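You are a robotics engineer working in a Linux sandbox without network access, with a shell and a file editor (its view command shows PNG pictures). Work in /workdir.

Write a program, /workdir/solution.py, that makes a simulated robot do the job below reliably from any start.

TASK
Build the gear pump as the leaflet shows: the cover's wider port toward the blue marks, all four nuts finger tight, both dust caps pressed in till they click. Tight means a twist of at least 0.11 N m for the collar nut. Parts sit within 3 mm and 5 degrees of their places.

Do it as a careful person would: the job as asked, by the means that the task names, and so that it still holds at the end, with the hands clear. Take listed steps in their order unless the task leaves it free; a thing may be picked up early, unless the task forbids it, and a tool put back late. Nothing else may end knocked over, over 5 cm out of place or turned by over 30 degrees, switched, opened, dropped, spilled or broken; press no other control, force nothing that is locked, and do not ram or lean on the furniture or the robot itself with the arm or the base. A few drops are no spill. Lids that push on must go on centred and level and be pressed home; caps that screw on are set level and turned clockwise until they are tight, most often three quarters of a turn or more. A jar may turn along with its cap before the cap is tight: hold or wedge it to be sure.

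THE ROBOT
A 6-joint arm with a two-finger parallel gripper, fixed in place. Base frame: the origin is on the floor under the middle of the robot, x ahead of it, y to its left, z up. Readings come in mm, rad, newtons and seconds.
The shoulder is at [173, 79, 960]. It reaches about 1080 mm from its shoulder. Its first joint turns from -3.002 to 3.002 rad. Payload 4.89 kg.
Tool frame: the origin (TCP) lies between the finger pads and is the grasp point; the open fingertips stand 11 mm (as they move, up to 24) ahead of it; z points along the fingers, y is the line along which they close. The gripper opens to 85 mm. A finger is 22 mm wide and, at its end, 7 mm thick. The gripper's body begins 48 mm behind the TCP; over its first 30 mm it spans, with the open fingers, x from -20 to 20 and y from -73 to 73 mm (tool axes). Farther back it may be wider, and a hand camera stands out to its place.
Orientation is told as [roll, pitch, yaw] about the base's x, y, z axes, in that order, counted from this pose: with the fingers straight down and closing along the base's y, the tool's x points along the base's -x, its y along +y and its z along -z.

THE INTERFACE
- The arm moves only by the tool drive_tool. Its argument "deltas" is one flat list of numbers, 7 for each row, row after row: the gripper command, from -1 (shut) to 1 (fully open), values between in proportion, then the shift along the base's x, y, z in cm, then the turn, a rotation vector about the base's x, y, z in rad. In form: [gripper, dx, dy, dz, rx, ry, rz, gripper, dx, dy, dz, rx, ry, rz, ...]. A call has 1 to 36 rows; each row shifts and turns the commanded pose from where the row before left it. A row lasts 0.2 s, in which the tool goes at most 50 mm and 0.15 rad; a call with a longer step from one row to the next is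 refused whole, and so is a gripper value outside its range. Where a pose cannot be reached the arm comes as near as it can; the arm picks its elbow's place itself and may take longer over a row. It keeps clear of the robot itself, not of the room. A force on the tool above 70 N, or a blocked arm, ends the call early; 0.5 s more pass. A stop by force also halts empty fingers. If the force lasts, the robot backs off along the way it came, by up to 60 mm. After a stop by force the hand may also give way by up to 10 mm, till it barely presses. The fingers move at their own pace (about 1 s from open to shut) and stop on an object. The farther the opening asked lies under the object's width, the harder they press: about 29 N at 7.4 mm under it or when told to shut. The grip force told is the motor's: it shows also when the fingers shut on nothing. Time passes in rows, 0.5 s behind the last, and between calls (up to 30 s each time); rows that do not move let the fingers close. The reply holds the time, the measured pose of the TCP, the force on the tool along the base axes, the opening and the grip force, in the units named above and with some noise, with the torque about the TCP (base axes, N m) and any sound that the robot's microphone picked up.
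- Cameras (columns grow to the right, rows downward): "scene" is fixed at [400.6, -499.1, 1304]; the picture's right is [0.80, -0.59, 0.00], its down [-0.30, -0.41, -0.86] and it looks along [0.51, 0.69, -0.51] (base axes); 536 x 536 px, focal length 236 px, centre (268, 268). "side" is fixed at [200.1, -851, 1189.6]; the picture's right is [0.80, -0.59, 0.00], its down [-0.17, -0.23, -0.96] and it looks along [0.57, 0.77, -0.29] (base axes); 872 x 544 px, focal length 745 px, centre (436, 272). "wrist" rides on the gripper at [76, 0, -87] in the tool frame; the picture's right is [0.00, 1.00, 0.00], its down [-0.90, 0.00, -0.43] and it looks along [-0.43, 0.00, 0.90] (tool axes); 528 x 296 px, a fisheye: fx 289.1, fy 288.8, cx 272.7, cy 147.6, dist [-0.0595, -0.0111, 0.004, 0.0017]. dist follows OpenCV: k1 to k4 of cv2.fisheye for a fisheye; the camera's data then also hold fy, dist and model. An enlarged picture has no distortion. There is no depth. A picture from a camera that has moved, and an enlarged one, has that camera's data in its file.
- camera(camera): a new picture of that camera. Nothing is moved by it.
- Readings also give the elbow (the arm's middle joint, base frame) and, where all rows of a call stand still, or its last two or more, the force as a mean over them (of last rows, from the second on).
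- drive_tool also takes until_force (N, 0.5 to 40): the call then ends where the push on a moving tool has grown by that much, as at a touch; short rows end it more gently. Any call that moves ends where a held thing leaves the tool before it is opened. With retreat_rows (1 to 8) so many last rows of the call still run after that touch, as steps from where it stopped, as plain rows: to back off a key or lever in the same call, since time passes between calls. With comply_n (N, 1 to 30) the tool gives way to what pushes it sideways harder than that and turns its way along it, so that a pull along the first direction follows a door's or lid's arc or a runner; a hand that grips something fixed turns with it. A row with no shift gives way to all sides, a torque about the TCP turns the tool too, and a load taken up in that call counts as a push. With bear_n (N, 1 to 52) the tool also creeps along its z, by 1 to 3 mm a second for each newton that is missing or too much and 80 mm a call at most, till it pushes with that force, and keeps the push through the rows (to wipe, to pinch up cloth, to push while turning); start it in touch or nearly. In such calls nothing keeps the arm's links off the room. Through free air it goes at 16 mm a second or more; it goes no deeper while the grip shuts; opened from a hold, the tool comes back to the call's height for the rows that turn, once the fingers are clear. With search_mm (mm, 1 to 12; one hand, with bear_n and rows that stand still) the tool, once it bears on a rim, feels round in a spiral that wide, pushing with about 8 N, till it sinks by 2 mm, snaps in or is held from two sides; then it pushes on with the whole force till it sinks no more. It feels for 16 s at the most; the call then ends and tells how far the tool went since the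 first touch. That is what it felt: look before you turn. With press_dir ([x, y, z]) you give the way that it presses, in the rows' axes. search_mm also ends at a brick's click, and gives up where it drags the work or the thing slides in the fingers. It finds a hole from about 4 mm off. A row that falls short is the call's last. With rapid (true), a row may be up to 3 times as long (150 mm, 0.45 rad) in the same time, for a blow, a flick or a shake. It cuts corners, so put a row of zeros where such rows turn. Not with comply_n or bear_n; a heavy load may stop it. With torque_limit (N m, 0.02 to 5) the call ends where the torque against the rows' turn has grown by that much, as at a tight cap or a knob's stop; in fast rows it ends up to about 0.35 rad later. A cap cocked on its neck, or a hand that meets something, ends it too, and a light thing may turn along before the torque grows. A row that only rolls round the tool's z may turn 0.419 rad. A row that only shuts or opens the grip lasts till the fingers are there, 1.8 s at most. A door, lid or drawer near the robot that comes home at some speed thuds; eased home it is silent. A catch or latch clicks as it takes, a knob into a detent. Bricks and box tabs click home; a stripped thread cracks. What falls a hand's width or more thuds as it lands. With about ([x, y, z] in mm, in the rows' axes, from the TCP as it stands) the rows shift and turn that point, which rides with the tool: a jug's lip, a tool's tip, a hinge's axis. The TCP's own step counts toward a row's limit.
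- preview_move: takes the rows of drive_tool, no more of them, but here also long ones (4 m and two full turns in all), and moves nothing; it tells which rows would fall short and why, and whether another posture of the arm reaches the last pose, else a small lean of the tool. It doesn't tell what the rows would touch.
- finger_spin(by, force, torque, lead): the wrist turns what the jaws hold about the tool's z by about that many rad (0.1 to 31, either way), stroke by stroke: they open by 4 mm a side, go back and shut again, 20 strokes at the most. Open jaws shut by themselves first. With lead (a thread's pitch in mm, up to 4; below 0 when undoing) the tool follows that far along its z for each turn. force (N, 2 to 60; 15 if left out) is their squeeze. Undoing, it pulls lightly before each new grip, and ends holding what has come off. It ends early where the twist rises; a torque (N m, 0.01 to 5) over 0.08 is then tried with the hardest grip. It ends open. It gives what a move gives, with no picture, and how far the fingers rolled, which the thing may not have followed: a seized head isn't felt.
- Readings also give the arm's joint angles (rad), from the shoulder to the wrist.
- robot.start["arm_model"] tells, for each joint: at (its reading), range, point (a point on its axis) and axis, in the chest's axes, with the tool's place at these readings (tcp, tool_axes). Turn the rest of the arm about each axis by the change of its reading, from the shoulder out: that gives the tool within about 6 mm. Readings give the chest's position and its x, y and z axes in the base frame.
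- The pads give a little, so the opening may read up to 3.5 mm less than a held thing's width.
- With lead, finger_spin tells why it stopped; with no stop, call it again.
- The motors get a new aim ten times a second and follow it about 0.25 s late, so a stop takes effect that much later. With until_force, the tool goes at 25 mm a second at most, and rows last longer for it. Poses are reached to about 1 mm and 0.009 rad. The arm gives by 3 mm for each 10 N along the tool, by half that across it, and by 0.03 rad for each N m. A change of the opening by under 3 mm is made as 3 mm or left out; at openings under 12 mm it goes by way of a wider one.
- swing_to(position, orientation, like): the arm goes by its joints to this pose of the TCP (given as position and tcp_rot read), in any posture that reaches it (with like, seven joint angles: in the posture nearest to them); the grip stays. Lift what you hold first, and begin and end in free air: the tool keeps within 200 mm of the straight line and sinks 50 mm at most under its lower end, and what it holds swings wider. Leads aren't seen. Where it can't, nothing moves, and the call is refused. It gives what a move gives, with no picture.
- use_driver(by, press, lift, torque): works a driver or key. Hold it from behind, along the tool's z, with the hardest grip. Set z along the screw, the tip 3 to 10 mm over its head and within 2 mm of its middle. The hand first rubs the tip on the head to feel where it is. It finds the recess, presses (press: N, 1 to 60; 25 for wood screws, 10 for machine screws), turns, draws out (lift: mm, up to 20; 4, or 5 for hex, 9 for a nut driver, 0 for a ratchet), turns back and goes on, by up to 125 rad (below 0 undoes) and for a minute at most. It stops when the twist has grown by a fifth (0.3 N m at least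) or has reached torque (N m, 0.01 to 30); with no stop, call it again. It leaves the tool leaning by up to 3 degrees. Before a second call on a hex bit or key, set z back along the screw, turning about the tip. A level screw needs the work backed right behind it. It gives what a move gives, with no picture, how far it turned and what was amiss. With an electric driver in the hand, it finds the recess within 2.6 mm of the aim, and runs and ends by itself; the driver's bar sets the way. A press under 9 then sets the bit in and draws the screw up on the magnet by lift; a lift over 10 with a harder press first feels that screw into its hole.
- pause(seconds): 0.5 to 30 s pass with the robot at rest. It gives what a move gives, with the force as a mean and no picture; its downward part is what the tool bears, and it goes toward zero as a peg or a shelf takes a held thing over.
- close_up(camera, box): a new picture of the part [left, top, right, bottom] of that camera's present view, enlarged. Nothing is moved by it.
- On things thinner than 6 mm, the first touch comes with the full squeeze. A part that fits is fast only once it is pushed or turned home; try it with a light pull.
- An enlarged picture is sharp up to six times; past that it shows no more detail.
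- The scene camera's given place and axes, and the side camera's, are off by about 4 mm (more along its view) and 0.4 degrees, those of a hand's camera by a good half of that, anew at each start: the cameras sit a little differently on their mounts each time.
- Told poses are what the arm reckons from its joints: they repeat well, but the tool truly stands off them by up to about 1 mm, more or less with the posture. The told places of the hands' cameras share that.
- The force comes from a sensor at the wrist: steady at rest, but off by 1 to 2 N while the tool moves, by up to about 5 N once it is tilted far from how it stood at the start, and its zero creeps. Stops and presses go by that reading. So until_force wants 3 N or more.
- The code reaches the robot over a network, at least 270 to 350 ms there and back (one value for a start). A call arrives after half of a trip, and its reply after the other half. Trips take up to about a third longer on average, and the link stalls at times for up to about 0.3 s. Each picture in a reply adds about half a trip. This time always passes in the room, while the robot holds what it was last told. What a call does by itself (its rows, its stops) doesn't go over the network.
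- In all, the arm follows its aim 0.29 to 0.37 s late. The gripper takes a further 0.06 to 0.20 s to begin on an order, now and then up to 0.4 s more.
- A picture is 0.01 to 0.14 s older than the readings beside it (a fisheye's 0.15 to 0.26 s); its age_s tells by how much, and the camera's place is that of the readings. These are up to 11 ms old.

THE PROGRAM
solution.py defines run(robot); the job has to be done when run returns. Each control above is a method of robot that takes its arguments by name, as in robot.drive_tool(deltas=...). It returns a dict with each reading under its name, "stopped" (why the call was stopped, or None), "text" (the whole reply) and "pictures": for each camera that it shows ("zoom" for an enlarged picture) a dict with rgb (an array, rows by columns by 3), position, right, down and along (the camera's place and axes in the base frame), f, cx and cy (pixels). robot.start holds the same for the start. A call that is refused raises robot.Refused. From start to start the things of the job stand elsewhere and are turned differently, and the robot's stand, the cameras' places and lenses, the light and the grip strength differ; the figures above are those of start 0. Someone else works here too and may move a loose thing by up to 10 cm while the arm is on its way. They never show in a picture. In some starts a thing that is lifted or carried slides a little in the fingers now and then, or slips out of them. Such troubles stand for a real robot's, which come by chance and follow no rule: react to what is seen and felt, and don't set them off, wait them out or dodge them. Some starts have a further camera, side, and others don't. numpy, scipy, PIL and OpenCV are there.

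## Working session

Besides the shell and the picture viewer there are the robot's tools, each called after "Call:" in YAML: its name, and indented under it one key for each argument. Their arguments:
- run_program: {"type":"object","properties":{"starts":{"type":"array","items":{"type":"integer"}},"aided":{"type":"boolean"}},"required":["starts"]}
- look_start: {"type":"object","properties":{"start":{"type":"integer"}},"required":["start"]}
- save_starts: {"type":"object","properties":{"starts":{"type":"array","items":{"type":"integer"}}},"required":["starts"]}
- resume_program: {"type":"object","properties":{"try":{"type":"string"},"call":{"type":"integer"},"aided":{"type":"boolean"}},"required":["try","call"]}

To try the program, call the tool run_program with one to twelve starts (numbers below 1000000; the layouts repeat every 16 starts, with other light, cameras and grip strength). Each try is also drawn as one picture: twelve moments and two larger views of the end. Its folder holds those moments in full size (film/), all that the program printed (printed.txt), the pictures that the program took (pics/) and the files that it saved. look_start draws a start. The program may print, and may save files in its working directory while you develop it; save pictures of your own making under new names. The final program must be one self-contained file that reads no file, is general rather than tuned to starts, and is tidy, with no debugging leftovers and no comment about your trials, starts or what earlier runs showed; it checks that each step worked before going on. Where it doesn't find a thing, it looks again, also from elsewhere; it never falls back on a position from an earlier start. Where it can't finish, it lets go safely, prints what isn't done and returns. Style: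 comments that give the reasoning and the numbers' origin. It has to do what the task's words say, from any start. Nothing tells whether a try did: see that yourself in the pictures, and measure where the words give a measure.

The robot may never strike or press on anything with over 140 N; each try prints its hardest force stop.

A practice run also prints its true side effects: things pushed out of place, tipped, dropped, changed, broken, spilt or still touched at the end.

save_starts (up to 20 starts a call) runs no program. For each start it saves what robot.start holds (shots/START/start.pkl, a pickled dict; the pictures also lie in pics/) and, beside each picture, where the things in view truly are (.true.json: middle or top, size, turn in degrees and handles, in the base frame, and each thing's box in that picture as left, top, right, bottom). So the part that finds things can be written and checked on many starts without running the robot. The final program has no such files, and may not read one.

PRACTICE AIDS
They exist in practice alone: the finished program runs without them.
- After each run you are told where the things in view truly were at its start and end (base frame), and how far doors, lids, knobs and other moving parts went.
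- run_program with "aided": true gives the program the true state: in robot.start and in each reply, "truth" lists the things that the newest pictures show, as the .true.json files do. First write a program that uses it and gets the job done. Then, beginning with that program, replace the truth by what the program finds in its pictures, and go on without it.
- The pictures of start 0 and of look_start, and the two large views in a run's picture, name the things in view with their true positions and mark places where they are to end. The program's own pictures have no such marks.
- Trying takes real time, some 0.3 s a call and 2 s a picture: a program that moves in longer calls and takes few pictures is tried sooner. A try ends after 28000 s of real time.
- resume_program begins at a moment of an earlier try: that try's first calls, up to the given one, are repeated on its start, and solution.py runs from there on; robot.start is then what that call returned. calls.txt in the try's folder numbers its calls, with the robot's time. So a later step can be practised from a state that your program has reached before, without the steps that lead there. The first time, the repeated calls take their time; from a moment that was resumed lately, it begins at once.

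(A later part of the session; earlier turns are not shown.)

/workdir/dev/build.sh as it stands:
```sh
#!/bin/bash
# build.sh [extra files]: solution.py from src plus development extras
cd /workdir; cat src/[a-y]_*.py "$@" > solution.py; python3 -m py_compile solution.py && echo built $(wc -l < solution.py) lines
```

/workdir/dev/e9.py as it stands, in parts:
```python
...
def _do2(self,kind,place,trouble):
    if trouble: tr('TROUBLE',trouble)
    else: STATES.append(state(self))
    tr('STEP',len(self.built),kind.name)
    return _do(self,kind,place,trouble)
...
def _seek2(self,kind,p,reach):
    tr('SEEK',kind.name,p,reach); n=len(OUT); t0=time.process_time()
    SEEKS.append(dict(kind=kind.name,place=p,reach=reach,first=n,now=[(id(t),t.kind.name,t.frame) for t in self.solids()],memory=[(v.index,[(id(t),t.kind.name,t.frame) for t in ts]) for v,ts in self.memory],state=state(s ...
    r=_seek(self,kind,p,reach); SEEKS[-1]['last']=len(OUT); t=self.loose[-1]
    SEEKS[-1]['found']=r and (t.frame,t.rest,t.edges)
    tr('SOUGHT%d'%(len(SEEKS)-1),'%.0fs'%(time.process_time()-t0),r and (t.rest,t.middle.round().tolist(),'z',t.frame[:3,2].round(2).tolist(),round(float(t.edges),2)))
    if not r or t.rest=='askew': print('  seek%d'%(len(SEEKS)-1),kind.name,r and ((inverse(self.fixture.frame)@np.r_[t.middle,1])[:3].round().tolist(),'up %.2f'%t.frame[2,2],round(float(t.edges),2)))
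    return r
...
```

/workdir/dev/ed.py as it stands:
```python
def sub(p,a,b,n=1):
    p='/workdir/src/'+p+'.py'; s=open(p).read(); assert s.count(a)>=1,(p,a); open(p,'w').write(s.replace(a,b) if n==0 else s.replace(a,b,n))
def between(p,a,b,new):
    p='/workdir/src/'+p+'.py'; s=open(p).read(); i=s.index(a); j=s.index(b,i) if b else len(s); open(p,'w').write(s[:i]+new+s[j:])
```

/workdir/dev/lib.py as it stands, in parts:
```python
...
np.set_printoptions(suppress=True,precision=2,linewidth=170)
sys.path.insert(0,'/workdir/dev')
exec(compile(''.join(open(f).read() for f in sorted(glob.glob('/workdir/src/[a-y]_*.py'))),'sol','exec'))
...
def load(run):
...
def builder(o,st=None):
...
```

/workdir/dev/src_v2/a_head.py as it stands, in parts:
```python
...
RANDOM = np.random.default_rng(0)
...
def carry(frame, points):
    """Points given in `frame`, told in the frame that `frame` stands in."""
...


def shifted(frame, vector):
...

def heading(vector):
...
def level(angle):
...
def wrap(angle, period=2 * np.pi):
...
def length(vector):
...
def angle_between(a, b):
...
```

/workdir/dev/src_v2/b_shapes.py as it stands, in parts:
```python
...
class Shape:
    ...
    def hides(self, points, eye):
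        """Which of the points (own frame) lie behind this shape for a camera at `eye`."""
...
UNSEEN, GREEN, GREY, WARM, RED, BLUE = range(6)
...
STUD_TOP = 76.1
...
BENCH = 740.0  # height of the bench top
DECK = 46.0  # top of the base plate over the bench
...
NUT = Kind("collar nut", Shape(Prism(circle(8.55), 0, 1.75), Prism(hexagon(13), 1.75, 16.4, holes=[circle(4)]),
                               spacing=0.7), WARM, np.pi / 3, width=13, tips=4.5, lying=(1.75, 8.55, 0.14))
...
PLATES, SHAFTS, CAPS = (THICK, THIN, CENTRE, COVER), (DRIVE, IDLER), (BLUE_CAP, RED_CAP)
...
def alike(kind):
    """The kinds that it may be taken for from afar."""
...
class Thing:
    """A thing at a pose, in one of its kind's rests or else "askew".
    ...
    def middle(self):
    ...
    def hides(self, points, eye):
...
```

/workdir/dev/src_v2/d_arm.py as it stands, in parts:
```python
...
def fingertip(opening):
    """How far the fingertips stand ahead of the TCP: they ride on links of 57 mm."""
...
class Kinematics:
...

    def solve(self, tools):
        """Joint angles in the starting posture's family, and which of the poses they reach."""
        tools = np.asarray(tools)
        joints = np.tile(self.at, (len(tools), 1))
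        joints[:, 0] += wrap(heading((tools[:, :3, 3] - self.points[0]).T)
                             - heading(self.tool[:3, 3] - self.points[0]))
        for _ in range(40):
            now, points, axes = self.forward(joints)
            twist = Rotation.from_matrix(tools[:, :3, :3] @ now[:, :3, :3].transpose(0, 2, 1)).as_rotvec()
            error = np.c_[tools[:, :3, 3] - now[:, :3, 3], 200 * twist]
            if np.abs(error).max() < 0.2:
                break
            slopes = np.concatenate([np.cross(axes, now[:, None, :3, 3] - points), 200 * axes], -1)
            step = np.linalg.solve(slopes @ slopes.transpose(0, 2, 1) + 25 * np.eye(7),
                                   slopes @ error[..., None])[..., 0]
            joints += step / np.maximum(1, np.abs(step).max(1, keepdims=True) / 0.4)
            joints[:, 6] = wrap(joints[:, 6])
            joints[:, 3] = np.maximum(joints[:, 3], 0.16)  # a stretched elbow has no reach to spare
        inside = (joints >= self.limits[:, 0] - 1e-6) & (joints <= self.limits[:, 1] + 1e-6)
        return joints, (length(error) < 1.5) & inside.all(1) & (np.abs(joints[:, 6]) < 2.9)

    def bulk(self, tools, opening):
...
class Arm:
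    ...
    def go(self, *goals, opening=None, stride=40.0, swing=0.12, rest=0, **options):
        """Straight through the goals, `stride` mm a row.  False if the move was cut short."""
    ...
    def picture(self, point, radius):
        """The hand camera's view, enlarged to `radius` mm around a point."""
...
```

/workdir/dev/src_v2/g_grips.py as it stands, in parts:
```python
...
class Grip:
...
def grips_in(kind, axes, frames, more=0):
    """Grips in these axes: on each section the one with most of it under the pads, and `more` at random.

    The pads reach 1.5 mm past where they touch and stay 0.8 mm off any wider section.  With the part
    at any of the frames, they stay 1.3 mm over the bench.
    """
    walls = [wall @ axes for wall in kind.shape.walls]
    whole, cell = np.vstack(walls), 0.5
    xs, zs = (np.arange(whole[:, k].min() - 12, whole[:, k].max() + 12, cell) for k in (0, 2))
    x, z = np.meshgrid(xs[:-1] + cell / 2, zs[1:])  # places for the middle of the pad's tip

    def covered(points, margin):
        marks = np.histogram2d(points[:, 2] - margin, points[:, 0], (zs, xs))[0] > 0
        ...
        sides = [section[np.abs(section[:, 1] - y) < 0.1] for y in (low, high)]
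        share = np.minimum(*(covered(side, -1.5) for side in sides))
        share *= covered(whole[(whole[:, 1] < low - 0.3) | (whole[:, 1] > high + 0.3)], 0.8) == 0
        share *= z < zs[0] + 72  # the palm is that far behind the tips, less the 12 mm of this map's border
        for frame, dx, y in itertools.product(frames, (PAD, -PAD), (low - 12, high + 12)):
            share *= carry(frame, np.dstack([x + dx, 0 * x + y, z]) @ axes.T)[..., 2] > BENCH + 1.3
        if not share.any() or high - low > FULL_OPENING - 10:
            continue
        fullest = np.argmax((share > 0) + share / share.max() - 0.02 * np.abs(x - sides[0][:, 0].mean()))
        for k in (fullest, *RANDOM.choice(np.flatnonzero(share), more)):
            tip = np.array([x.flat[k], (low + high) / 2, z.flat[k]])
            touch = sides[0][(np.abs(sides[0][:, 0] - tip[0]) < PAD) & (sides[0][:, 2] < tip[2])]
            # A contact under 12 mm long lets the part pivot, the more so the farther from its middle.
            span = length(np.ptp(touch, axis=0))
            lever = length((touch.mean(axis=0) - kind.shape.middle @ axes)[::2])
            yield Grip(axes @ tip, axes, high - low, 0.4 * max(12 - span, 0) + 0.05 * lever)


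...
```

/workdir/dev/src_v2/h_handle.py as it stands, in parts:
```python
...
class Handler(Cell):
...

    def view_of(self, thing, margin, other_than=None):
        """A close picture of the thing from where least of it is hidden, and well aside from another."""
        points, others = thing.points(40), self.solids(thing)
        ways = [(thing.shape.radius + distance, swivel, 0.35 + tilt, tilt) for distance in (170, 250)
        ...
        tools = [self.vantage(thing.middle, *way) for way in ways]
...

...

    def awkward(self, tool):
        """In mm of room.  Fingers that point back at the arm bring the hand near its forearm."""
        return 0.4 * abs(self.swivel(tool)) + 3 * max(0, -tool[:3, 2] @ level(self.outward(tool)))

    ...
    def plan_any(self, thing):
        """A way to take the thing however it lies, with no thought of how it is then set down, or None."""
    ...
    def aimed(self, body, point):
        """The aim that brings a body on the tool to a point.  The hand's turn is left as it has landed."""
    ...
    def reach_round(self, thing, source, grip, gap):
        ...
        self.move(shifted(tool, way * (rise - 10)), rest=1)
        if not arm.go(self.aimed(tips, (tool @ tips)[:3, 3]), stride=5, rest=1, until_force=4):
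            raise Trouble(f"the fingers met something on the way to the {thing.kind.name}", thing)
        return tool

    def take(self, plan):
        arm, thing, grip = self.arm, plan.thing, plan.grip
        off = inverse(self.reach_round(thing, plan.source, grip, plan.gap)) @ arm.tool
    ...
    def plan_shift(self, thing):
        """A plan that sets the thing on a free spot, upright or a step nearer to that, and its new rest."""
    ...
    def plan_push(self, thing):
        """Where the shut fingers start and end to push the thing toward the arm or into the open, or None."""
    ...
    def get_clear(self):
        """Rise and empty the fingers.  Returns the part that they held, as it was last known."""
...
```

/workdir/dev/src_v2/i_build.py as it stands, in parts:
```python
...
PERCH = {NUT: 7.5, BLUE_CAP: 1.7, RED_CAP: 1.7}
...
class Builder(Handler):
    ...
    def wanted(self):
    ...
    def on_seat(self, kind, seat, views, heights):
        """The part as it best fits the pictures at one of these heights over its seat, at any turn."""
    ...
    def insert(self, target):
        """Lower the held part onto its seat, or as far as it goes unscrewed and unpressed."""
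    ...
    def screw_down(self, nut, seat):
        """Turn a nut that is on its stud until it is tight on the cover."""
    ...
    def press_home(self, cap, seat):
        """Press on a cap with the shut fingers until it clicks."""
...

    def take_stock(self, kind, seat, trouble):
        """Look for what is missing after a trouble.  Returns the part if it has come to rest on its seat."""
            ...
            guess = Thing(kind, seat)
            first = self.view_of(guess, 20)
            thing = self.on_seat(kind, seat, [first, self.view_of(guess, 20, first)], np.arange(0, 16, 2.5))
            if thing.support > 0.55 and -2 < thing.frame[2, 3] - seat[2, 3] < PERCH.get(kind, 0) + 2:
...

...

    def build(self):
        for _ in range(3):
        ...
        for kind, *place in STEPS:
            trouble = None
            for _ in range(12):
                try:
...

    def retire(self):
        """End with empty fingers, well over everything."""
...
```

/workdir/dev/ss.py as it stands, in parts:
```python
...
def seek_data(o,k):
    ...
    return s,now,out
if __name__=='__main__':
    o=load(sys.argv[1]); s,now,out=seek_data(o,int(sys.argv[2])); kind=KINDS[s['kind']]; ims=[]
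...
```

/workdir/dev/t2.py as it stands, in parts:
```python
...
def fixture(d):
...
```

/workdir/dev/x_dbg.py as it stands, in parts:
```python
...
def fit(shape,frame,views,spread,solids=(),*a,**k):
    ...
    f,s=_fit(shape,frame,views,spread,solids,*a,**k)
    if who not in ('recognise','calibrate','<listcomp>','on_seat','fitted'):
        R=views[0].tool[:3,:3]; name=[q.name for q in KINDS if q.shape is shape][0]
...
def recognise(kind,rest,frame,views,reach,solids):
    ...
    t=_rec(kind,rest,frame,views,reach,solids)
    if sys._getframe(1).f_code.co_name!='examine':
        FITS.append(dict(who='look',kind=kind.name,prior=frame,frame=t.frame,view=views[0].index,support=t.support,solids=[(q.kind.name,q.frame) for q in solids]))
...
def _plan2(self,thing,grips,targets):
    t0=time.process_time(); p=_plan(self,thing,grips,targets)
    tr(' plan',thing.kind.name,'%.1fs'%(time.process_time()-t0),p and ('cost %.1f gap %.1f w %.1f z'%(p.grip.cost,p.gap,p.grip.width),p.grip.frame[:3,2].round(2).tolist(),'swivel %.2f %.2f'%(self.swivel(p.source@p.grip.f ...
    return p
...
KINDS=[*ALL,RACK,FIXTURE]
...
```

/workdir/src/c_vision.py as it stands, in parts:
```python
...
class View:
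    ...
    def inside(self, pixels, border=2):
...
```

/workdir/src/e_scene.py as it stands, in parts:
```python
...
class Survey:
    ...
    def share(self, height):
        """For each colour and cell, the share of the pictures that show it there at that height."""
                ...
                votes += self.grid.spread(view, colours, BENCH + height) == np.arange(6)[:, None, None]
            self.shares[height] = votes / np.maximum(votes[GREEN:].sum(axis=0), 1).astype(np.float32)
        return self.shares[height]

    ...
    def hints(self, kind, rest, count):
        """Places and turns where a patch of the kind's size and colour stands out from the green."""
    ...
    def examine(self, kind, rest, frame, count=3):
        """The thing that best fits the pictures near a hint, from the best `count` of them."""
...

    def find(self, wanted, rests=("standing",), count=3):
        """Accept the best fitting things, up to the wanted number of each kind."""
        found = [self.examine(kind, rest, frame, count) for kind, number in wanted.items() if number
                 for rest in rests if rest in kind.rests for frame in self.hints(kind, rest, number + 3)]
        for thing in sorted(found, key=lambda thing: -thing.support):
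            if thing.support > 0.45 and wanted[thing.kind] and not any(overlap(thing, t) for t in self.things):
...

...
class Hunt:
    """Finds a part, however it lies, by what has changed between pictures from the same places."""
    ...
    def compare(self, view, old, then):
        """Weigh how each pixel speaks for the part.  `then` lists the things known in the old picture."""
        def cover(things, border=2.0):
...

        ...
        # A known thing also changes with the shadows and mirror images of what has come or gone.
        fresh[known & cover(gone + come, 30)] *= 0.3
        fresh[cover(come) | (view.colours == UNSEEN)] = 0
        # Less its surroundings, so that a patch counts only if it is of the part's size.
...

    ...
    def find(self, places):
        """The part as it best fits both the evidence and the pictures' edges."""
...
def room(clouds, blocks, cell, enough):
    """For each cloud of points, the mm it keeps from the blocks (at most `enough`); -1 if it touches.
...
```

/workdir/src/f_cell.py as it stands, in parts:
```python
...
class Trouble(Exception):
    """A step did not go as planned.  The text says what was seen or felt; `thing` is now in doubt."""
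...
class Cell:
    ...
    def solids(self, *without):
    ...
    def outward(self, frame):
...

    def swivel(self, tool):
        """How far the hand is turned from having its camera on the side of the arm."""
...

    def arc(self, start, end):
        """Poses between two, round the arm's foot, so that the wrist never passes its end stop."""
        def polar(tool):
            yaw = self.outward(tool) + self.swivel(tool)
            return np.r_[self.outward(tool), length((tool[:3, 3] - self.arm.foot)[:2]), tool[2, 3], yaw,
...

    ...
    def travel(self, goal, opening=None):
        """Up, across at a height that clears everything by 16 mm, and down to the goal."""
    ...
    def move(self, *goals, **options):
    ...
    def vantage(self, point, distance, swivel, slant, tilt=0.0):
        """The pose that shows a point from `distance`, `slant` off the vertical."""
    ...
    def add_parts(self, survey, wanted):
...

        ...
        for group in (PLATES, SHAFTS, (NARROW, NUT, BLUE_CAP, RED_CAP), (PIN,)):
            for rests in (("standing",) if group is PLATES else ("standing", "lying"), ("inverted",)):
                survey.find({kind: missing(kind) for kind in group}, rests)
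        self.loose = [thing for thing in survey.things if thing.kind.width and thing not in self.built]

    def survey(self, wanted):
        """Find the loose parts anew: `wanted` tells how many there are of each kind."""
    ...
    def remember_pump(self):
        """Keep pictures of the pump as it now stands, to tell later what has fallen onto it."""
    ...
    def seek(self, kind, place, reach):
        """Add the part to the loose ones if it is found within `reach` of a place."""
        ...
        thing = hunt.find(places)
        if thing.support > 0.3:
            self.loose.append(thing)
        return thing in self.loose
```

```bash
cd /workdir && cat > /tmp/e5.py <<'E'
import sys; sys.path.insert(0,'/workdir/dev')
from ed import *
sub('e_scene','''        fresh[known & cover(gone + come, 30)] *= 0.3
''','''        fresh[known & (cover(gone, 30) | cover(come, 30) & (view.colours == GREY))] *= 0.35
''')
sub('f_cell','''        if thing.support > 0.3:
''','''        if thing.support > 0.25:  # pictures in which nothing has changed give under 0.15
''')
# hints
sub('e_scene','''    def find(self, wanted, rests=("standing",), count=3):
        """Accept the best fitting things, up to the wanted number of each kind."""
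        found = [self.examine(kind, rest, frame, count) for kind, number in wanted.items() if number
                 for rest in rests if rest in kind.rests for frame in self.hints(kind, rest, number + 3)]
''','''    def find(self, wanted, rests=("standing",), count=3, spare=3):
        """Accept the best fitting things, up to the wanted number of each kind, from `spare` hints more."""
        found = [self.examine(kind, rest, frame, count) for kind, number in wanted.items() if number
                 for rest in rests if rest in kind.rests for frame in self.hints(kind, rest, number + spare)]
''')
sub('e_scene','''            self.shares[height] = votes / np.maximum(votes[GREEN:].sum(axis=0), 1).astype(np.float32)
''','''            self.shares[height] = votes / np.maximum(votes[GREEN:].sum(axis=0), 1).astype(np.float32)
''')
sub('f_cell','''            for rests in (("standing",) if group is PLATES else ("standing", "lying"), ("inverted",)):
                survey.find({kind: missing(kind) for kind in group}, rests)
''','''            usual = ("standing",) if group is PLATES else ("standing", "lying")
            for rests, spare in ((usual, 3), (usual, 12), (("inverted",), 6)):
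                survey.find({kind: missing(kind) for kind in group}, rests, spare=spare)
''')
# wrist limit
sub('d_arm','''        return joints, (length(error) < 1.5) & inside.all(1) & (np.abs(joints[:, 6]) < 2.9)
''','''        # Well short of half a turn, there is no doubt which way round the wrist has to turn back.
        return joints, (length(error) < 1.5) & inside.all(1) & (np.abs([joints[:, 6], self.swivel(tools)]) < 2.7).all(0)
''')
sub('d_arm','''    def solve(self, tools):''','''    def swivel(self, tools):
        """How far the hand is turned from having its camera on the side of the arm."""
        return wrap(heading(tools[..., :3, 1].T) - np.pi / 2 - heading((tools[..., :3, 3] - self.foot).T))

    def solve(self, tools):''')
between('f_cell','    def swivel(self, tool)','    def arc(','')
sub('f_cell','self.swivel(tool)','self.arm.kinematics.swivel(tool)')
sub('h_handle','''        return 0.4 * abs(self.swivel(tool)) + 3 * max(0, -tool[:3, 2] @ level(self.outward(tool)))''','''        return 0.4 * abs(self.arm.kinematics.swivel(tool)) + 3 * max(0, -tool[:3, 2] @ level(self.outward(tool)))''')
# look
between('h_handle','    def view_of(self','    def awkward(','''    def view_of(self, thing, other_than=None):
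        """A close picture of the thing from where least of it is hidden, and well aside from another."""
        points, others = thing.points(40), self.solids(thing)
        ways = [(thing.shape.radius + distance, swivel, 0.35 + tilt, tilt) for distance in (170, 250)
                for swivel in (0, 0.8, -0.8, 1.6, -1.6, 2.4, -2.4) for tilt in (0, 0.25, 0.5)]
        tools = [self.vantage(thing.middle, *way) for way in ways]
        worth = self.room(tools, self.arm.opening, cell=4, enough=16) / 4
        for k, (distance, swivel, _, tilt) in enumerate(ways):
            eye = carry(tools[k], self.arm.mount[:3, 3])
            hidden = np.any([other.hides(points, eye) for other in others], axis=0).mean()
            worth[k] -= 2 * hidden + distance / 300 + 0.1 * abs(swivel) + 0.3 * tilt
            if other_than:
                worth[k] += 2 * min(angle_between(eye - thing.middle, other_than.eye - thing.middle), 0.6)
        self.travel(tools[np.argmax(worth)])
        return self.arm.picture(thing.middle, thing.shape.radius + 20)

    def look(self, thing):
        """Tell from close by what the thing is and just how it lies."""
        if thing.rest == "askew":  # one picture cannot better the many that it was found in
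            return thing
        view, others = self.view_of(thing), self.solids(thing)
        kinds = alike(thing.kind) if thing.on_bench and thing.rest == "standing" else [thing.kind]
        best = max((recognise(kind, thing.rest, thing.frame, [view], 10, others) for kind in kinds),
                   key=lambda found: found.support)
        if (best.support if thing.on_bench else best.edges) < 0.5:
            raise Trouble(f"the {thing.kind.name} is not where it was", thing)
        self.loose[self.loose.index(thing)] = best
        return best

''')
sub('i_build','self.view_of(guess, 20)','self.view_of(guess)')
sub('i_build','self.view_of(guess, 20, first)','self.view_of(guess, first)')
sub('h_handle','''        if not arm.go(self.aimed(tips, (tool @ tips)[:3, 3]), stride=5, rest=1, until_force=4):
            raise Trouble(f"the fingers met something on the way to the {thing.kind.name}", thing)
''','''        if not arm.go(self.aimed(tips, (tool @ tips)[:3, 3]), stride=5, rest=1, until_force=4):
            # Within the last 3 mm it is only what the thing lies on.
            if length((arm.tool - tool)[:3] @ tips[:, 3]) > 3:
                raise Trouble(f"the fingers met something on the way to the {thing.kind.name}", thing)
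            self.move(shifted(arm.aim, way), rest=1)
''')
# deeper grips
sub('g_grips','''        fullest = np.argmax((share > 0) + share / share.max() - 0.02 * np.abs(x - sides[0][:, 0].mean()))
''','''        deep = np.mean([covered(sides[0], -depth) > 0 for depth in (2, 2.5, 3, 3.5)], axis=0)
        fullest = np.argmax((share > 0) * (2 + share / share.max() + deep - 0.02 * np.abs(x - sides[0][:, 0].mean())))
''')
sub('g_grips','''high - low, 0.4 * max(12 - span, 0) + 0.05 * lever)''','''high - low, 0.4 * max(12 - span, 0) + 0.05 * lever + 2 - 2 * deep.flat[k])''')
sub('g_grips','''    The pads reach 1.5 mm past where they touch and stay 0.8 mm off any wider section.  With the part
    at any of the frames, they stay 1.3 mm over the bench.''','''    The pads reach 1.5 mm past where they touch, better 3.5 mm, and stay 0.8 mm off any wider section.
    With the part at any of the frames, they stay 1.3 mm over the bench.''')
# escalation
between('i_build','    def take_stock(','    def build(self)','''    def take_stock(self, kind, seat, troubles):
        """Look for what is missing after a trouble.  Returns the part if it has come to rest on its seat."""
        def missing(kind):
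            return sum(thing.kind is kind for thing in self.loose) < self.wanted()[kind]

        lost = self.get_clear() or troubles[-1].thing
        if troubles[-1].thing in self.loose:
            self.loose.remove(troubles[-1].thing)
        place = lost.middle if lost else self.arm.tool[:3, 3]
        if length((place - seat[:3, 3])[:2]) < 60:
            guess = Thing(kind, seat)
            first = self.view_of(guess)
            thing = self.on_seat(kind, seat, [first, self.view_of(guess, first)], np.arange(0, 16, 2.5))
            if thing.support > 0.55 and -2 < thing.frame[2, 3] - seat[2, 3] < PERCH.get(kind, 0) + 2:
                return thing
        if len(troubles) % 4 == 0:  # more than that one part may be off
            self.survey(self.wanted())
        if lost and missing(lost.kind) and self.seek(lost.kind, place, 170):
            return None
        if missing(kind) and not self.seek(kind, self.fixture.middle, 600):
            self.survey(self.wanted())
        return None

    def do_step(self, kind, place, troubles):
        """One step of the leaflet; after a trouble with it, first take stock."""
        seat = self.seat(kind, place)
        thing = (troubles and self.take_stock(kind, seat, troubles)) or self.place(kind, seat)
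        if kind is NUT:
            thing = self.screw_down(thing, seat)
        if kind in CAPS:
            thing = self.press_home(thing, seat)
        self.built.append(thing)

''')
between('i_build','            trouble = None\n            for _ in range(12)','    def retire(','''            troubles = []
            while len(troubles) < 14:
                try:
                    if not troubles and self.built and self.built[-1].kind in PLATES:
                        self.remember_pump()
                    self.do_step(kind, place, troubles)
                    break
                except (Trouble, self.robot.Refused) as trouble:
                    troubles.append(Trouble(str(trouble), getattr(trouble, "thing", None)))
                    print(f"Trouble with the {kind.name}: {trouble}.")
            else:
                raise troubles[-1]

''')
E
python3 /tmp/e5.py; sed -i "s/if trouble: tr('TROUBLE',trouble)/if trouble: tr('TROUBLE',trouble[-1])/; s/self.swivel(/self.arm.kinematics.swivel(/g; s/('recognise','calibrate','<listcomp>','on_seat','fitted')/('recognise','calibrate','<listcomp>','on_seat','fitted')/" dev/x_dbg.py dev/e9.py
sed -i "s/if sys._getframe(1).f_code.co_name!='examine':/if sys._getframe(1).f_code.co_name=='<genexpr>':/" dev/x_dbg.py; sed -i 's/round(float(t.edges),2)/round(float(t.support),2)/g' dev/e9.py
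cat > dev/t29.py <<'E'
from ss import *
def show(c,t):
    t0=time.time(); p,rest=c.plan_shift(t); print(t.kind.name,t.rest,t.middle.round(),'r %.0f'%length((t.middle-c.arm.foot)[:2]),'shift',p and (rest,p.grip.frame[:3,2],p.grip.cost),'%.1fs'%(time.time()-t0))
    t0=time.time(); p=c.plan_any(t); print('   any',p and (round(p.grip.width,1),p.gap,(t.frame@p.grip.frame)[:3,2],carry(t.frame@p.grip.frame,Z*fingertip(p.grip.width))-t.middle,round(p.grip.cost,1)),'%.1fs'%(time.time()-t0))
    t0=time.time(); p=c.plan_push(t); print('   push',p and (carry(p[0],Z*fingertip(0))-t.middle,p[0][:3,2],(p[1]-p[0])[:3,3]),'%.1fs'%(time.time()-t0),flush=True)
if __name__=='__main__':
  for a in sys.argv[1:]:
    run,idx=a.split(':'); o=load(run)
    for k in map(int,idx.split(',')):
        s,now,out=seek_data(o,k); kind=KINDS[s['kind']]; h=Hunt(kind,now)
        for v,old,then in out: h.compare(v,old,then)
        place=np.r_[s['place'][:2],BENCH]; places=place+np.array([s['reach'],s['reach'],0])*RANDOM.uniform(-1,1,(400,1000,3)); places[...,2]+=(DECK+STUD_TOP+15)*RANDOM.random((400,1000))**2
        t=h.find(places); c=builder(o,s['state']); c.loose.append(t); print(run[-2:],k,'%.2f'%t.support,end=' '); show(c,t)
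E
python3 dev/t29.py 020_start48:0,9 020_start54:0,1,9 020_start56:0,3; python3 dev/t14.py 020_start48
```

```text
48 0 0.31 dowel pin askew [853. -92. 816.] r 798 shift None 0.2s
   any (np.float64(8.0), 4, array([-0.01, -0.01, -1.  ]), array([ 5.4 , -7.19,  9.34]), np.float64(1.0)) 6.1s
   push None 4.5s
48 9 0.58 dowel pin lying [ 948. -101.  744.] r 893 shift ('lying', array([ 0., -1.,  0.]), np.float64(0.861938011183637)) 1.1s
   any (np.float64(59.5), 4, array([ 0.,  0., -1.]), array([ 0.19,  0.1 , -2.5 ]), np.float64(0.9)) 2.2s
   push None 1.0s
54 0 0.54 drive gear lying [811. -66. 755.] r 754 shift ('standing', array([ 0.  , -0.71, -0.7 ]), np.float64(1.7265996217589779)) 0.7s
   any (np.float64(19.6), 4, array([ 0.,  0., -1.]), array([-0.89,  6.83,  7.43]), np.float64(0.6)) 8.7s
   push (array([59.93, -5.94,  5.45]), array([ 0.,  0., -1.]), array([-59.71,   5.92,   0.  ])) 0.2s
54 1 0.55 centre plate askew [872. 187. 749.] r 833 shift None 0.2s
   any (np.float64(57.8), 4, array([-0.07, -0.05, -1.  ]), array([-0.64,  0.52, -2.22]), np.float64(0.6)) 1.9s
   push (array([-35.13, -32.71,   1.44]), array([ 0.,  0., -1.]), array([43.91, 40.88,  0.  ])) 0.3s
54 9 0.58 centre plate askew [832. 152. 759.] r 786 shift None 0.2s
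   any (np.float64(57.8), 4, array([ 0.05, -0.19, -0.98]), array([-8.46, -4.27, -9.12]), np.float64(1.7)) 1.1s
   push (array([-17.81, -52.35,  12.06]), array([ 0.29,  0.06, -0.96]), array([19.32, 56.8 ,  0.  ])) 0.9s
56 0 0.47 dowel pin lying [798. -92. 744.] r 744 shift ('standing', array([ 0.  , -0.83, -0.56]), np.float64(5.211786704227518)) 0.3s
   any (np.float64(7.9), 2, array([ 0.,  0., -1.]), array([  8.23, -23.07,  -2.  ]), np.float64(2.1)) 1.0s
   push None 0.6s
56 3 0.47 dowel pin lying [792. -90. 744.] r 737 shift None 2.0s
   any (np.float64(7.9), 4, array([ 0.,  0., -1.]), array([  9.93, -30.42,  -1.  ]), np.float64(4.5)) 1.1s
   push None 0.5s
020_start48 t 50 missing [] false [] maxerr 2.1
   weak: 
   rejected: racks* 0.15/0.30 racks* 0.18/0.34
```

```bash
cd /workdir && dev/build.sh dev/x_dbg.py dev/e9.py && python3 -m pyflakes solution.py 2>/dev/null | head
```

```text
built 2024 lines
```

Call:
run_program:
  starts: [64,70,74,78]

```text
start 64: the program ran to its end; ended at 2007 s after 519 calls; force stops 0; side effects: none; picture: runs/021_start64/film.png
truly, at the start (base frame, mm): dowel pin middle [876.0, -373.0, 775.0], turned -94.0 degrees; dowel pin middle [873.0, -414.0, 775.0], turned -94.0 degrees; drive gear middle [889.0, -3.0, 779.0], turned 83.0 degrees; idler gear middle [880.0, -325.0, 795.0], turned -94.0 degrees; thick gear housing middle [694.0, -1.0, 750.0], turned 99.0 degrees; centre plate middle [745.0, 218.0, 745.0], turned 45.0 degrees; narrow gear middle [921.0, -201.0, 745.0], turned -83.0 degrees; narrow gear middle [777.0, -179.0, 745.0], turned 103.0 degrees; thin gear housing middle [967.0, 205.0, 745.0], turned -83.0 degrees; pump cover middle [635.0, 135.0, 752.0], turned 100.0 degrees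; collar nut middle [668.0, -295.0, 748.0], turned 62.0 degrees; collar nut middle [832.0, 99.0, 748.0], turned -87.0 degrees; collar nut middle [936.0, -455.0, 748.0], turned 71.0 degrees; collar nut middle [851.0, -187.0, 748.0], turned 175.0 degrees; inlet dust cap middle [759.0, -83.0, 751.0], turned -82.0 degrees; outlet dust cap middle [936.0, -113.0, 749.0], turned 129.0 degrees
truly, at the end (base frame, mm): dowel pin middle [830.0, -14.0, 803.0], turned -73.0 degrees; dowel pin middle [830.0, -86.0, 802.0], turned -29.0 degrees; drive gear middle [830.0, -37.0, 793.0], turned 163.0 degrees; idler gear middle [830.0, -63.0, 803.0], turned -179.0 degrees; thick gear housing middle [830.0, -50.0, 796.0], turned 90.0 degrees; centre plate middle [830.0, -50.0, 811.0], turned -90.0 degrees; narrow gear middle [830.0, -63.0, 821.0], turned 27.0 degrees; narrow gear middle [830.0, -38.0, 821.0], turned -152.0 degrees; thin gear housing middle [830.0, -50.0, 821.0], turned 90.0 degrees; pump cover middle [831.0, -50.0, 838.0], turned -90.0 degrees; collar nut middle [810.0, -16.0, 858.0], turned 49.0 degrees; collar nut middle [850.0, -84.0, 858.0], turned 172.0 degrees; collar nut middle [810.0, -84.0, 858.0], turned 43.0 degrees; collar nut middle [850.0, -16.0, 858.0], turned 101.0 degrees; inlet dust cap middle [831.0, -37.0, 854.0], turned -37.0 degrees; outlet dust cap middle [831.0, -64.0, 854.0], turned -180.0 degrees
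Trouble with the dowel pin: a move ended early: stopped in row 23: the held thing left the tool; the commanded pose is now the measured one.
  push thin housing True
Trouble with the cover: a move ended early: stopped in row 16: the held thing left the tool; the commanded pose is now the measured one.
BUILT
0.3/0.95 0.3/0.96 0.3/0.88 0.4/0.88 0.2/0.92 -0.6/0.93 -0.5/0.96 0.3/0.94 0.3/0.95 -0.1/0.86 0.5/1.00 0.5/1.00 0.3/1.00 0.2/1.00 0.2/0.96 1.4/0.85 cpu 197

start 70: the program ran to its end; ended at 1631 s after 500 calls; force stops 0; side effects: pressed on gp flange with the arm or base; picture: runs/021_start70/film.png
truly, at the start (base frame, mm): dowel pin middle [860.0, -284.0, 775.0], turned -99.0 degrees; dowel pin middle [854.0, -326.0, 775.0], turned -99.0 degrees; drive gear middle [774.0, -292.0, 779.0], turned -72.0 degrees; idler gear middle [868.0, -237.0, 795.0], turned -99.0 degrees; thick gear housing middle [925.0, 310.0, 750.0], turned -5.0 degrees; centre plate middle [794.0, 342.0, 745.0], turned -103.0 degrees; narrow gear middle [669.0, -159.0, 745.0], turned 39.0 degrees; narrow gear middle [791.0, -155.0, 745.0], turned -110.0 degrees; thin gear housing middle [700.0, 209.0, 745.0], turned -157.0 degrees; pump cover middle [987.0, 416.0, 752.0], turned 79.0 degrees; collar nut middle [813.0, 146.0, 748.0], turned -22.0 degrees; collar nut middle [773.0, 83.0, 748.0], turned 64.0 degrees; collar nut middle [769.0, 11.0, 748.0], turned 97.0 degrees; collar nut middle [836.0, -85.0, 748.0], turned 119.0 degrees; inlet dust cap middle [667.0, -380.0, 751.0], turned 2.0 degrees; outlet dust cap middle [946.0, -127.0, 749.0], turned -169.0 degrees
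truly, at the end (base frame, mm): dowel pin middle [880.0, 86.0, 802.0], turned -66.0 degrees; dowel pin middle [880.0, 14.0, 802.0], turned -72.0 degrees; drive gear middle [880.0, 63.0, 793.0], turned 53.0 degrees; idler gear middle [880.0, 37.0, 803.0], turned 180.0 degrees; thick gear housing middle [880.0, 50.0, 796.0], turned 90.0 degrees; centre plate middle [880.0, 50.0, 811.0], turned -90.0 degrees; narrow gear middle [880.0, 63.0, 821.0], turned -9.0 degrees; narrow gear middle [880.0, 37.0, 821.0], turned 171.0 degrees; thin gear housing middle [880.0, 50.0, 821.0], turned -90.0 degrees; pump cover middle [987.0, 416.0, 752.0], turned 79.0 degrees; collar nut middle [813.0, 146.0, 748.0], turned -22.0 degrees; collar nut middle [773.0, 83.0, 748.0], turned 64.0 degrees; collar nut middle [769.0, 11.0, 748.0], turned 97.0 degrees; collar nut middle [836.0, -85.0, 748.0], turned 119.0 degrees; inlet dust cap middle [667.0, -380.0, 751.0], turned 2.0 degrees; outlet dust cap middle [946.0, -127.0, 749.0], turned -169.0 degrees
Trouble with the thick housing: the fingers closed to 49.6 mm, not on the thick housing.
Trouble with the cover: the fingers met something on the way to the cover.
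Trouble with the cover: the fingers met something on the way to the cover.
Trouble with the cover: the fingers met something on the way to the cover.
Trouble with the cover: the fingers met something on the way to the cover.
 survey 2 missing []
Trouble with the cover: the fingers met something on the way to the cover.
Trouble with the cover: the fingers met something on the way to the cover.
Trouble with the cover: the fingers met something on the way to the cover.
Trouble with the cover: the fingers met something on the way to the cover.
 survey 3 missing []
Trouble with the cover: the fingers met something on the way to the cover.
Trouble with the cover: the fingers met something on the way to the cover.
Trouble with the cover: the fingers met something on the way to the cover.
Trouble with the cover: the fingers met something on the way to the cover.
 survey 4 missing []
Trouble with the cover: the fingers met something on the way to the cover.
Trouble with the cover: the fingers met something on the way to the cover.
STOPPED the fingers met something on the way to the cover 9
0.6/0.93 0.4/0.93 0.2/0.84 0.3/0.85 -0.4/0.89 -0.7/0.81 -0.4/0.90 -0.5/0.91 -0.5/0.93 cpu 465

start 74: the program ran to its end; ended at 1703 s after 431 calls; force stops 0; side effects: none; picture: runs/021_start74/film.png
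truly, at the start (base frame, mm): dowel pin middle [843.0, -229.0, 775.0], turned -124.0 degrees; dowel pin middle [820.0, -264.0, 775.0], turned -124.0 degrees; drive gear middle [770.0, -23.0, 779.0], turned 176.0 degrees; idler gear middle [871.0, -190.0, 795.0], turned -124.0 degrees; thick gear housing middle [878.0, 307.0, 750.0], turned 177.0 degrees; centre plate middle [779.0, 241.0, 745.0], turned 83.0 degrees; narrow gear middle [1022.0, -268.0, 745.0], turned -38.0 degrees; narrow gear middle [667.0, 43.0, 745.0], turned 163.0 degrees; thin gear housing middle [729.0, 458.0, 745.0], turned 133.0 degrees; pump cover middle [957.0, 432.0, 752.0], turned -136.0 degrees; collar nut middle [744.0, 160.0, 748.0], turned 102.0 degrees; collar nut middle [735.0, -134.0, 748.0], turned 71.0 degrees; collar nut middle [719.0, -87.0, 748.0], turned 108.0 degrees; collar nut middle [967.0, -370.0, 748.0], turned -154.0 degrees; inlet dust cap middle [961.0, -66.0, 751.0], turned -36.0 degrees; outlet dust cap middle [669.0, -88.0, 749.0], turned -163.0 degrees
truly, at the end (base frame, mm): dowel pin middle [880.0, 64.0, 803.0], turned -106.0 degrees; dowel pin middle [880.0, 136.0, 802.0], turned -106.0 degrees; drive gear middle [880.0, 113.0, 793.0], turned -90.0 degrees; idler gear middle [880.0, 87.0, 803.0], turned 143.0 degrees; thick gear housing middle [880.0, 100.0, 796.0], turned -90.0 degrees; centre plate middle [880.0, 100.0, 811.0], turned 90.0 degrees; narrow gear middle [880.0, 87.0, 821.0], turned -117.0 degrees; narrow gear middle [880.0, 112.0, 821.0], turned -117.0 degrees; thin gear housing middle [880.0, 100.0, 821.0], turned -90.0 degrees; pump cover middle [880.0, 100.0, 838.0], turned -90.0 degrees; collar nut middle [900.0, 134.0, 858.0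], turned 41.0 degrees; collar nut middle [900.0, 66.0, 858.0], turned 51.0 degrees; collar nut middle [860.0, 134.0, 858.0], turned 111.0 degrees; collar nut middle [860.0, 66.0, 858.0], turned -75.0 degrees; inlet dust cap middle [880.0, 113.0, 854.0], turned 54.0 degrees; outlet dust cap middle [880.0, 86.0, 854.0], turned -22.0 degrees
Trouble with the red cap: the red cap is not where it was.
BUILT
0.7/0.87 0.1/0.91 0.4/0.83 0.8/0.83 -0.1/0.90 -0.0/0.90 -0.8/0.95 0.2/0.89 -0.6/0.90 0.6/0.88 0.8/0.98 -0.5/0.98 0.9/0.99 0.6/1.00 0.8/0.91 0.8/0.88 cpu 113

start 78: the program ran to its end; ended at 2084 s after 671 calls; force stops 0; side effects: none; picture: runs/021_start78/film.png
truly, at the start (base frame, mm): dowel pin middle [773.0, -338.0, 775.0], turned -98.0 degrees; dowel pin middle [767.0, -380.0, 775.0], turned -98.0 degrees; drive gear middle [952.0, -30.0, 755.0], turned 78.0 degrees; idler gear middle [780.0, -290.0, 795.0], turned -98.0 degrees; thick gear housing middle [898.0, 169.0, 750.0], turned 143.0 degrees; centre plate middle [747.0, 382.0, 745.0], turned -150.0 degrees; narrow gear middle [752.0, -27.0, 745.0], turned -167.0 degrees; narrow gear middle [660.0, 55.0, 745.0], turned 43.0 degrees; thin gear housing middle [670.0, 130.0, 745.0], turned -14.0 degrees; pump cover middle [1017.0, 286.0, 752.0], turned 78.0 degrees; collar nut middle [854.0, -154.0, 748.0], turned 135.0 degrees; collar nut middle [687.0, -140.0, 748.0], turned 151.0 degrees; collar nut middle [673.0, -95.0, 748.0], turned -34.0 degrees; collar nut middle [748.0, 76.0, 748.0], turned -157.0 degrees; inlet dust cap middle [652.0, -13.0, 751.0], turned 91.0 degrees; outlet dust cap middle [766.0, -82.0, 749.0], turned -37.0 degrees
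truly, at the end (base frame, mm): dowel pin middle [830.0, 36.0, 803.0], turned -74.0 degrees; dowel pin middle [830.0, -36.0, 803.0], turned -73.0 degrees; drive gear middle [830.0, 12.0, 793.0], turned -90.0 degrees; idler gear middle [830.0, -13.0, 803.0], turned -180.0 degrees; thick gear housing middle [830.0, 0.0, 796.0], turned 90.0 degrees; centre plate middle [830.0, 0.0, 811.0], turned 90.0 degrees; narrow gear middle [830.0, -13.0, 821.0], turned 99.0 degrees; narrow gear middle [830.0, 12.0, 821.0], turned 171.0 degrees; thin gear housing middle [830.0, 0.0, 821.0], turned -90.0 degrees; pump cover middle [923.0, 276.0, 752.0], turned 80.0 degrees; collar nut middle [854.0, -154.0, 748.0], turned 135.0 degrees; collar nut middle [687.0, -140.0, 748.0], turned 151.0 degrees; collar nut middle [673.0, -95.0, 748.0], turned -34.0 degrees; collar nut middle [748.0, 76.0, 748.0], turned -157.0 degrees; inlet dust cap middle [652.0, -13.0, 751.0], turned 91.0 degrees; outlet dust cap middle [766.0, -82.0, 749.0], turned -37.0 degrees
Trouble with the drive gear: the drive gear has shifted in the fingers.
Trouble with the thick housing: the thick housing did not come up: stopped in row 6: the held thing left the tool; the commanded pose is now the measured one.
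Trouble with the narrow gear: a move ended early: stopped in row 8: the held thing left the tool; the commanded pose is now the measured one.
Trouble with the cover: the fingers closed to 50.4 mm, not on the cover.
Trouble with the cover: the fingers closed to 50.0 mm, not on the cover.
  push cover True
Trouble with the cover: the fingers met something on the way to the cover.
Trouble with the cover: the cover is not where it was.
 survey 2 missing []
Trouble with the cover: the fingers closed to 50.0 mm, not on the cover.
Trouble with the cover: the fingers met something on the way to the cover.
Trouble with the cover: the fingers closed to 50.0 mm, not on the cover.
Trouble with the cover: the fingers closed to 50.4 mm, not on the cover.
 survey 3 missing []
Trouble with the cover: the fingers closed to 50.0 mm, not on the cover.
Trouble with the cover: the fingers met something on the way to the cover.
Trouble with the cover: the fingers met something on the way to the cover.
Trouble with the cover: the fingers closed to 49.6 mm, not on the cover.
 survey 4 missing []
Trouble with the cover: the fingers closed to 49.6 mm, not on the cover.
Trouble with the cover: a move ended early: stopped in row 10: the held thing left the tool; the commanded pose is now the measured one.
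STOPPED a move ended early: stopped in row 10: the held thing left the tool; the commanded pose is now the measured one 9
0.6/0.93 -0.2/0.99 -0.3/0.85 1.1/0.86 0.1/0.91 -0.0/0.89 -0.6/0.95 -0.8/0.94 -0.2/0.96 cpu 577
```

```bash
cd /workdir && sed -n '/STEP 4/,$p' runs/021_start70/trace.txt | cut -c1-190 | head -24; echo ...; sed -n '/STEP 9/,$p' runs/021_start70/trace.txt | cut -c1-190 | head -16; echo; echo == 78;  sed -n '/STEP 9/,$p' runs/021_start78/trace.txt | cut -c1-190 | head -18
```

```text
STEP 4 thick housing
  #98 t281 drive_ 23  p [893.6 298.6 872.3] d [-0.1  0.3  0.2] r [ 1  4 -1] F [-0.2  0.2  0.2] T [-0.04  0.    0.01] w 19.2 0.1  
 fit17 look thick housing standing s 0.99 like 1.00 at [925.2 309.9 750.1] d [ 0.2 -0.   0.2]
 fit18 look thin housing standing s 0.51 like 0.79 at [934.  311.9 745.1] d [9.  2.  0.2]
 fit19 look centre plate standing s 0.00 like 0.00 at [933.7 311.9 745. ] d [8.7 2.1 0.1]
 fit20 look cover standing s 0.60 like 1.00 at [923.6 309.7 751.7] d [-1.4 -0.2 -0.1]
 plan thick housing 0.2s ('cost 0.9 gap 5.0 w 57.8 z', [0.06, 0.0, -1.0], 'swivel -0.43 1.51', 'to', [880.0, 50.0, 787.0])
  #100 t287 drive_ 11  p [923.8 310.  804.4] d [-0.2  0.   0. ] r [-2 -3 -1] F [-0.2  0.3  0.4] T [-0.03 -0.02  0.01] w 68.0 0.1  
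 fit21 reach_round thick housing s 0.98 d(tool) [-0.15 -0.11 -0.14] r [0 0 1]
  #102 t290 drive_ 2  p [924.2 309.8 795. ] d [0.1 0.  0.4] r [-2 -3 -1] F [ 0.1  0.3 -0.2] T [-0.04  0.    0.01] w 68.0 0.0  
  #103 t292 drive_ 8 {'until_force': 4} p [923.6 309.7 764.3] d [-0.5 -0.2  0. ] r [-2 -3 -1] F [0.6 0.4 0.4] T [-0.05  0.09  0.02] w 68.0 0.1  
  #104 t294 drive_ 3  p [923.7 309.7 764.5] d [-0.4 -0.2  0.2] r [-2 -3 -1] F [0.2 0.2 0. ] T [-0.02  0.02  0.02] w 49.6 0.0  
  #105 t296 drive_ 3  p [923.6 309.7 764.5] d [-0.5 -0.2  0.2] r [-2 -3 -1] F [0.6 0.3 0.4] T [-0.03  0.08  0.03] w 68.0 0.1  
TROUBLE the fingers closed to 49.6 mm, not on the thick housing
STEP 4 thick housing
  #106 t299 drive_ 8 {'until_force': 20} p [924.3 309.9 794.2] d [ 0.7  0.1 -0.3] r [0 0 0] F [-0.1 -0.1 -0.5] T [ 0.01 -0.01 -0.01] w 68.0 0.1  
SEEK thick housing [925.2  309.85 750.1 ] 170
  #107 t305 drive_ 24  p [ 685.6    0.2 1133.7] d [0.1 0.4 0.5] r [ 3  0 -1] F [0.5 0.6 0. ] T [-0.08  0.06  0.01] w 0.0 31.7  
  #109 t309 drive_ 13  p [ 622.   271.3 1133.4] d [-0.3 -0.4  0.5] r [-2 -5  2] F [ 0.5 -0.1  0.7] T [0.01 0.07 0.01] w 0.0 32.1  
  #112 t315 drive_ 13  p [ 661.2  548.3 1140.5] d [-0.2  0.  -0.4] r [-2 -1  0] F [ 0.3 -0.8  0.5] T [0.13 0.05 0.03] w 0.0 32.2  
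  #114 t319 drive_ 14  p [ 818.8  294.  1141.1] d [-0.1 -0.1  0.2] r [0 2 4] F [ 0.2 -0.4  0.2] T [0.05 0.03 0.01] w 0.0 31.7  
  #117 t325 drive_ 14  p [ 873.4   -1.2 1140.8] d [-0.1 -0.5  0.3] r [ 0  0 -4] F [0.4 0.4 0. ] T [-0.07  0.09  0.  ] w 0.0 32.3  
  #119 t330 drive_ 18  p [821.2  -8.5 933.7] d [ 0.6 -0.   0.4] r [0 0 0] F [-0.9 -0.3  0.4] T [ 0.02 -0.05  0.01] w 0.0 31.8  
  #121 t335 drive_ 12  p [878.2  43.4 957.2] d [-0.2 -0.1 -0.2] r [ 7 -1  2] F [ 0.2 -0.4  0.3] T [0.04 0.02 0.02] w 0.0 32.4  
...
STEP 9 cover
  #216 t615 drive_ 18  p [930.6 390.2 862.1] d [-0.2 -0.  -0.4] r [-1  2  0] F [-1.2 -0.1 -0.2] T [ 0.03 -0.11  0.01] w 0.0 22.1  
 fit51 look thick housing standing s 0.54 like 0.84 at [992.3 417.3 750.3] d [4.3 1.  0.1]
 fit52 look thin housing standing s 0.27 like 0.30 at [1001.4  422.1  745.2] d [13.5  5.7  0. ]
 fit53 look centre plate standing s 0.00 like 0.00 at [1001.4  422.   745.1] d [13.5  5.7 -0. ]
 fit54 look cover standing s 0.84 like 1.00 at [988.3 415.9 752.1] d [ 0.3 -0.4  0.1]
 plan cover 0.9s None
 plan cover 1.6s None
 plan_any cover 0.6s ('cost 3.6 gap 4.0 w 57.8 z', [0.14, 0.77, -0.62])
  #218 t626 drive_ 16  p [979.7 366.6 801.1] d [ 0.1 -0.4  0.1] r [-5  0 -3] F [-2.  -1.7  1.2] T [ 0.   -0.13 -0.06] w 65.6 0.0  
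 fit55 reach_round cover s 0.74 d(tool) [ 0.03  0.29 -0.37] r [20  0 16]
  #220 t628 drive_ 2  p [978.1 366.6 795. ] d [ 0.  -0.4  3.8] r [ 1 -4  2] F [-2.3 -1.3  1.3] T [-0.03 -0.14 -0.09] w 65.6 0.0  ['the forearm leant on something, up to 18 N']
  #221 t630 drive_ 6 {'until_force': 4} p [982.  366.2 797.4] d [ 3.9 -0.8 27.1] r [  2 -24   2] F [-2.6 -1.8  0.9] T [ 0.02 -0.2  -0.12] w 65.6 0.0 stopped in row 5: the arm was blocked (fo
TROUBLE the fingers met something on the way to the cover
STEP 9 cover
  #222 t633 drive_ 8 {'until_force': 20} p [981.5 366.8 824.1] d [ 0.2  0.5 -3.3] r [1 5 1] F [-2.3 -1.3  1.2] T [-0.05 -0.16 -0.11] w 65.6 0.0  ['the forearm leant on something, up to 18 N'

== 78
STEP 9 cover
  #322 t910 drive_ 17  p [985.5 281.  869.1] d [-0.1  0.6 -0.1] r [-5  1  6] F [-0.7 -0.5  0.7] T [ 0.06 -0.07  0.04] w 0.0 22.6  
 fit63 look thick housing standing s 0.61 like 0.89 at [1020.4  288.3  749.9] d [4.4 0.2 0.2]
 fit64 look thin housing standing s 0.38 like 0.40 at [1028.6  287.4  744.9] d [12.5 -0.7  0.1]
 fit65 look centre plate standing s 0.00 like 0.00 at [1028.5  286.6  744.9] d [12.4 -1.5  0.1]
 fit66 look cover standing s 0.86 like 1.00 at [1017.   286.9  751.9] d [ 0.9 -1.2  0.2]
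 plan cover 0.6s None
 plan cover 1.0s None
 plan_any cover 0.5s ('cost 2.3 gap 4.0 w 57.8 z', [0.16, 0.77, -0.62])
  #324 t923 drive_ 28  p [1014.3  276.2  800.3] d [-0.4  0.  -0.4] r [ 4 -1 -2] F [-0.2  0.4  0.3] T [-0.02  0.    0.  ] w 66.4 0.1  
 fit67 reach_round cover s 0.65 d(tool) [-0.18  0.33 -0.15] r [ 4  0 -3]
  #326 t925 drive_ 2  p [1015.4  275.6  791.2] d [ 0.3 -0.3  0.5] r [ 4 -1  1] F [-0.2  0.5 -0.5] T [ 0.07 -0.01 -0.03] w 66.4 0.0  
  #327 t927 drive_ 4 {'until_force': 4} p [1016.8  275.1  790.5] d [ 1.7 -0.7 13.8] r [ -1 -14   0] F [-0.4  0.6  0. ] T [ 0.01 -0.04 -0.05] w 66.4 0.0  ['the forearm leant on something, up 
  #328 t929 drive_ 3  p [1017.4  275.4  790.9] d [ 2.3 -0.4 14.2] r [  1 -15  -1] F [-0.1  0.8 -0.9] T [ 0.08 -0.01 -0.03] w 50.4 0.0  ['the forearm leant on something, up to 55 N', 'hardest
  #329 t931 drive_ 3  p [1017.2  275.3  790.5] d [ 2.1 -0.5 13.8] r [  2 -12  -2] F [ 0.   0.8 -0.7] T [ 0.06  0.01 -0.01] w 66.4 0.0  ['the forearm leant on something, up to 47 N', 'hardest
TROUBLE the fingers closed to 50.4 mm, not on the cover
STEP 9 cover
  #330 t934 drive_ 11 {'until_force': 20} p [1016.1  275.3  820.5] d [-0.8 -0.1 -0. ] r [-1  2 -2] F [ 0.2  0.3 -0.4] T [0.08 0.01 0.02] w 66.4 0.1  ['the forearm leant on something, up to 4
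```

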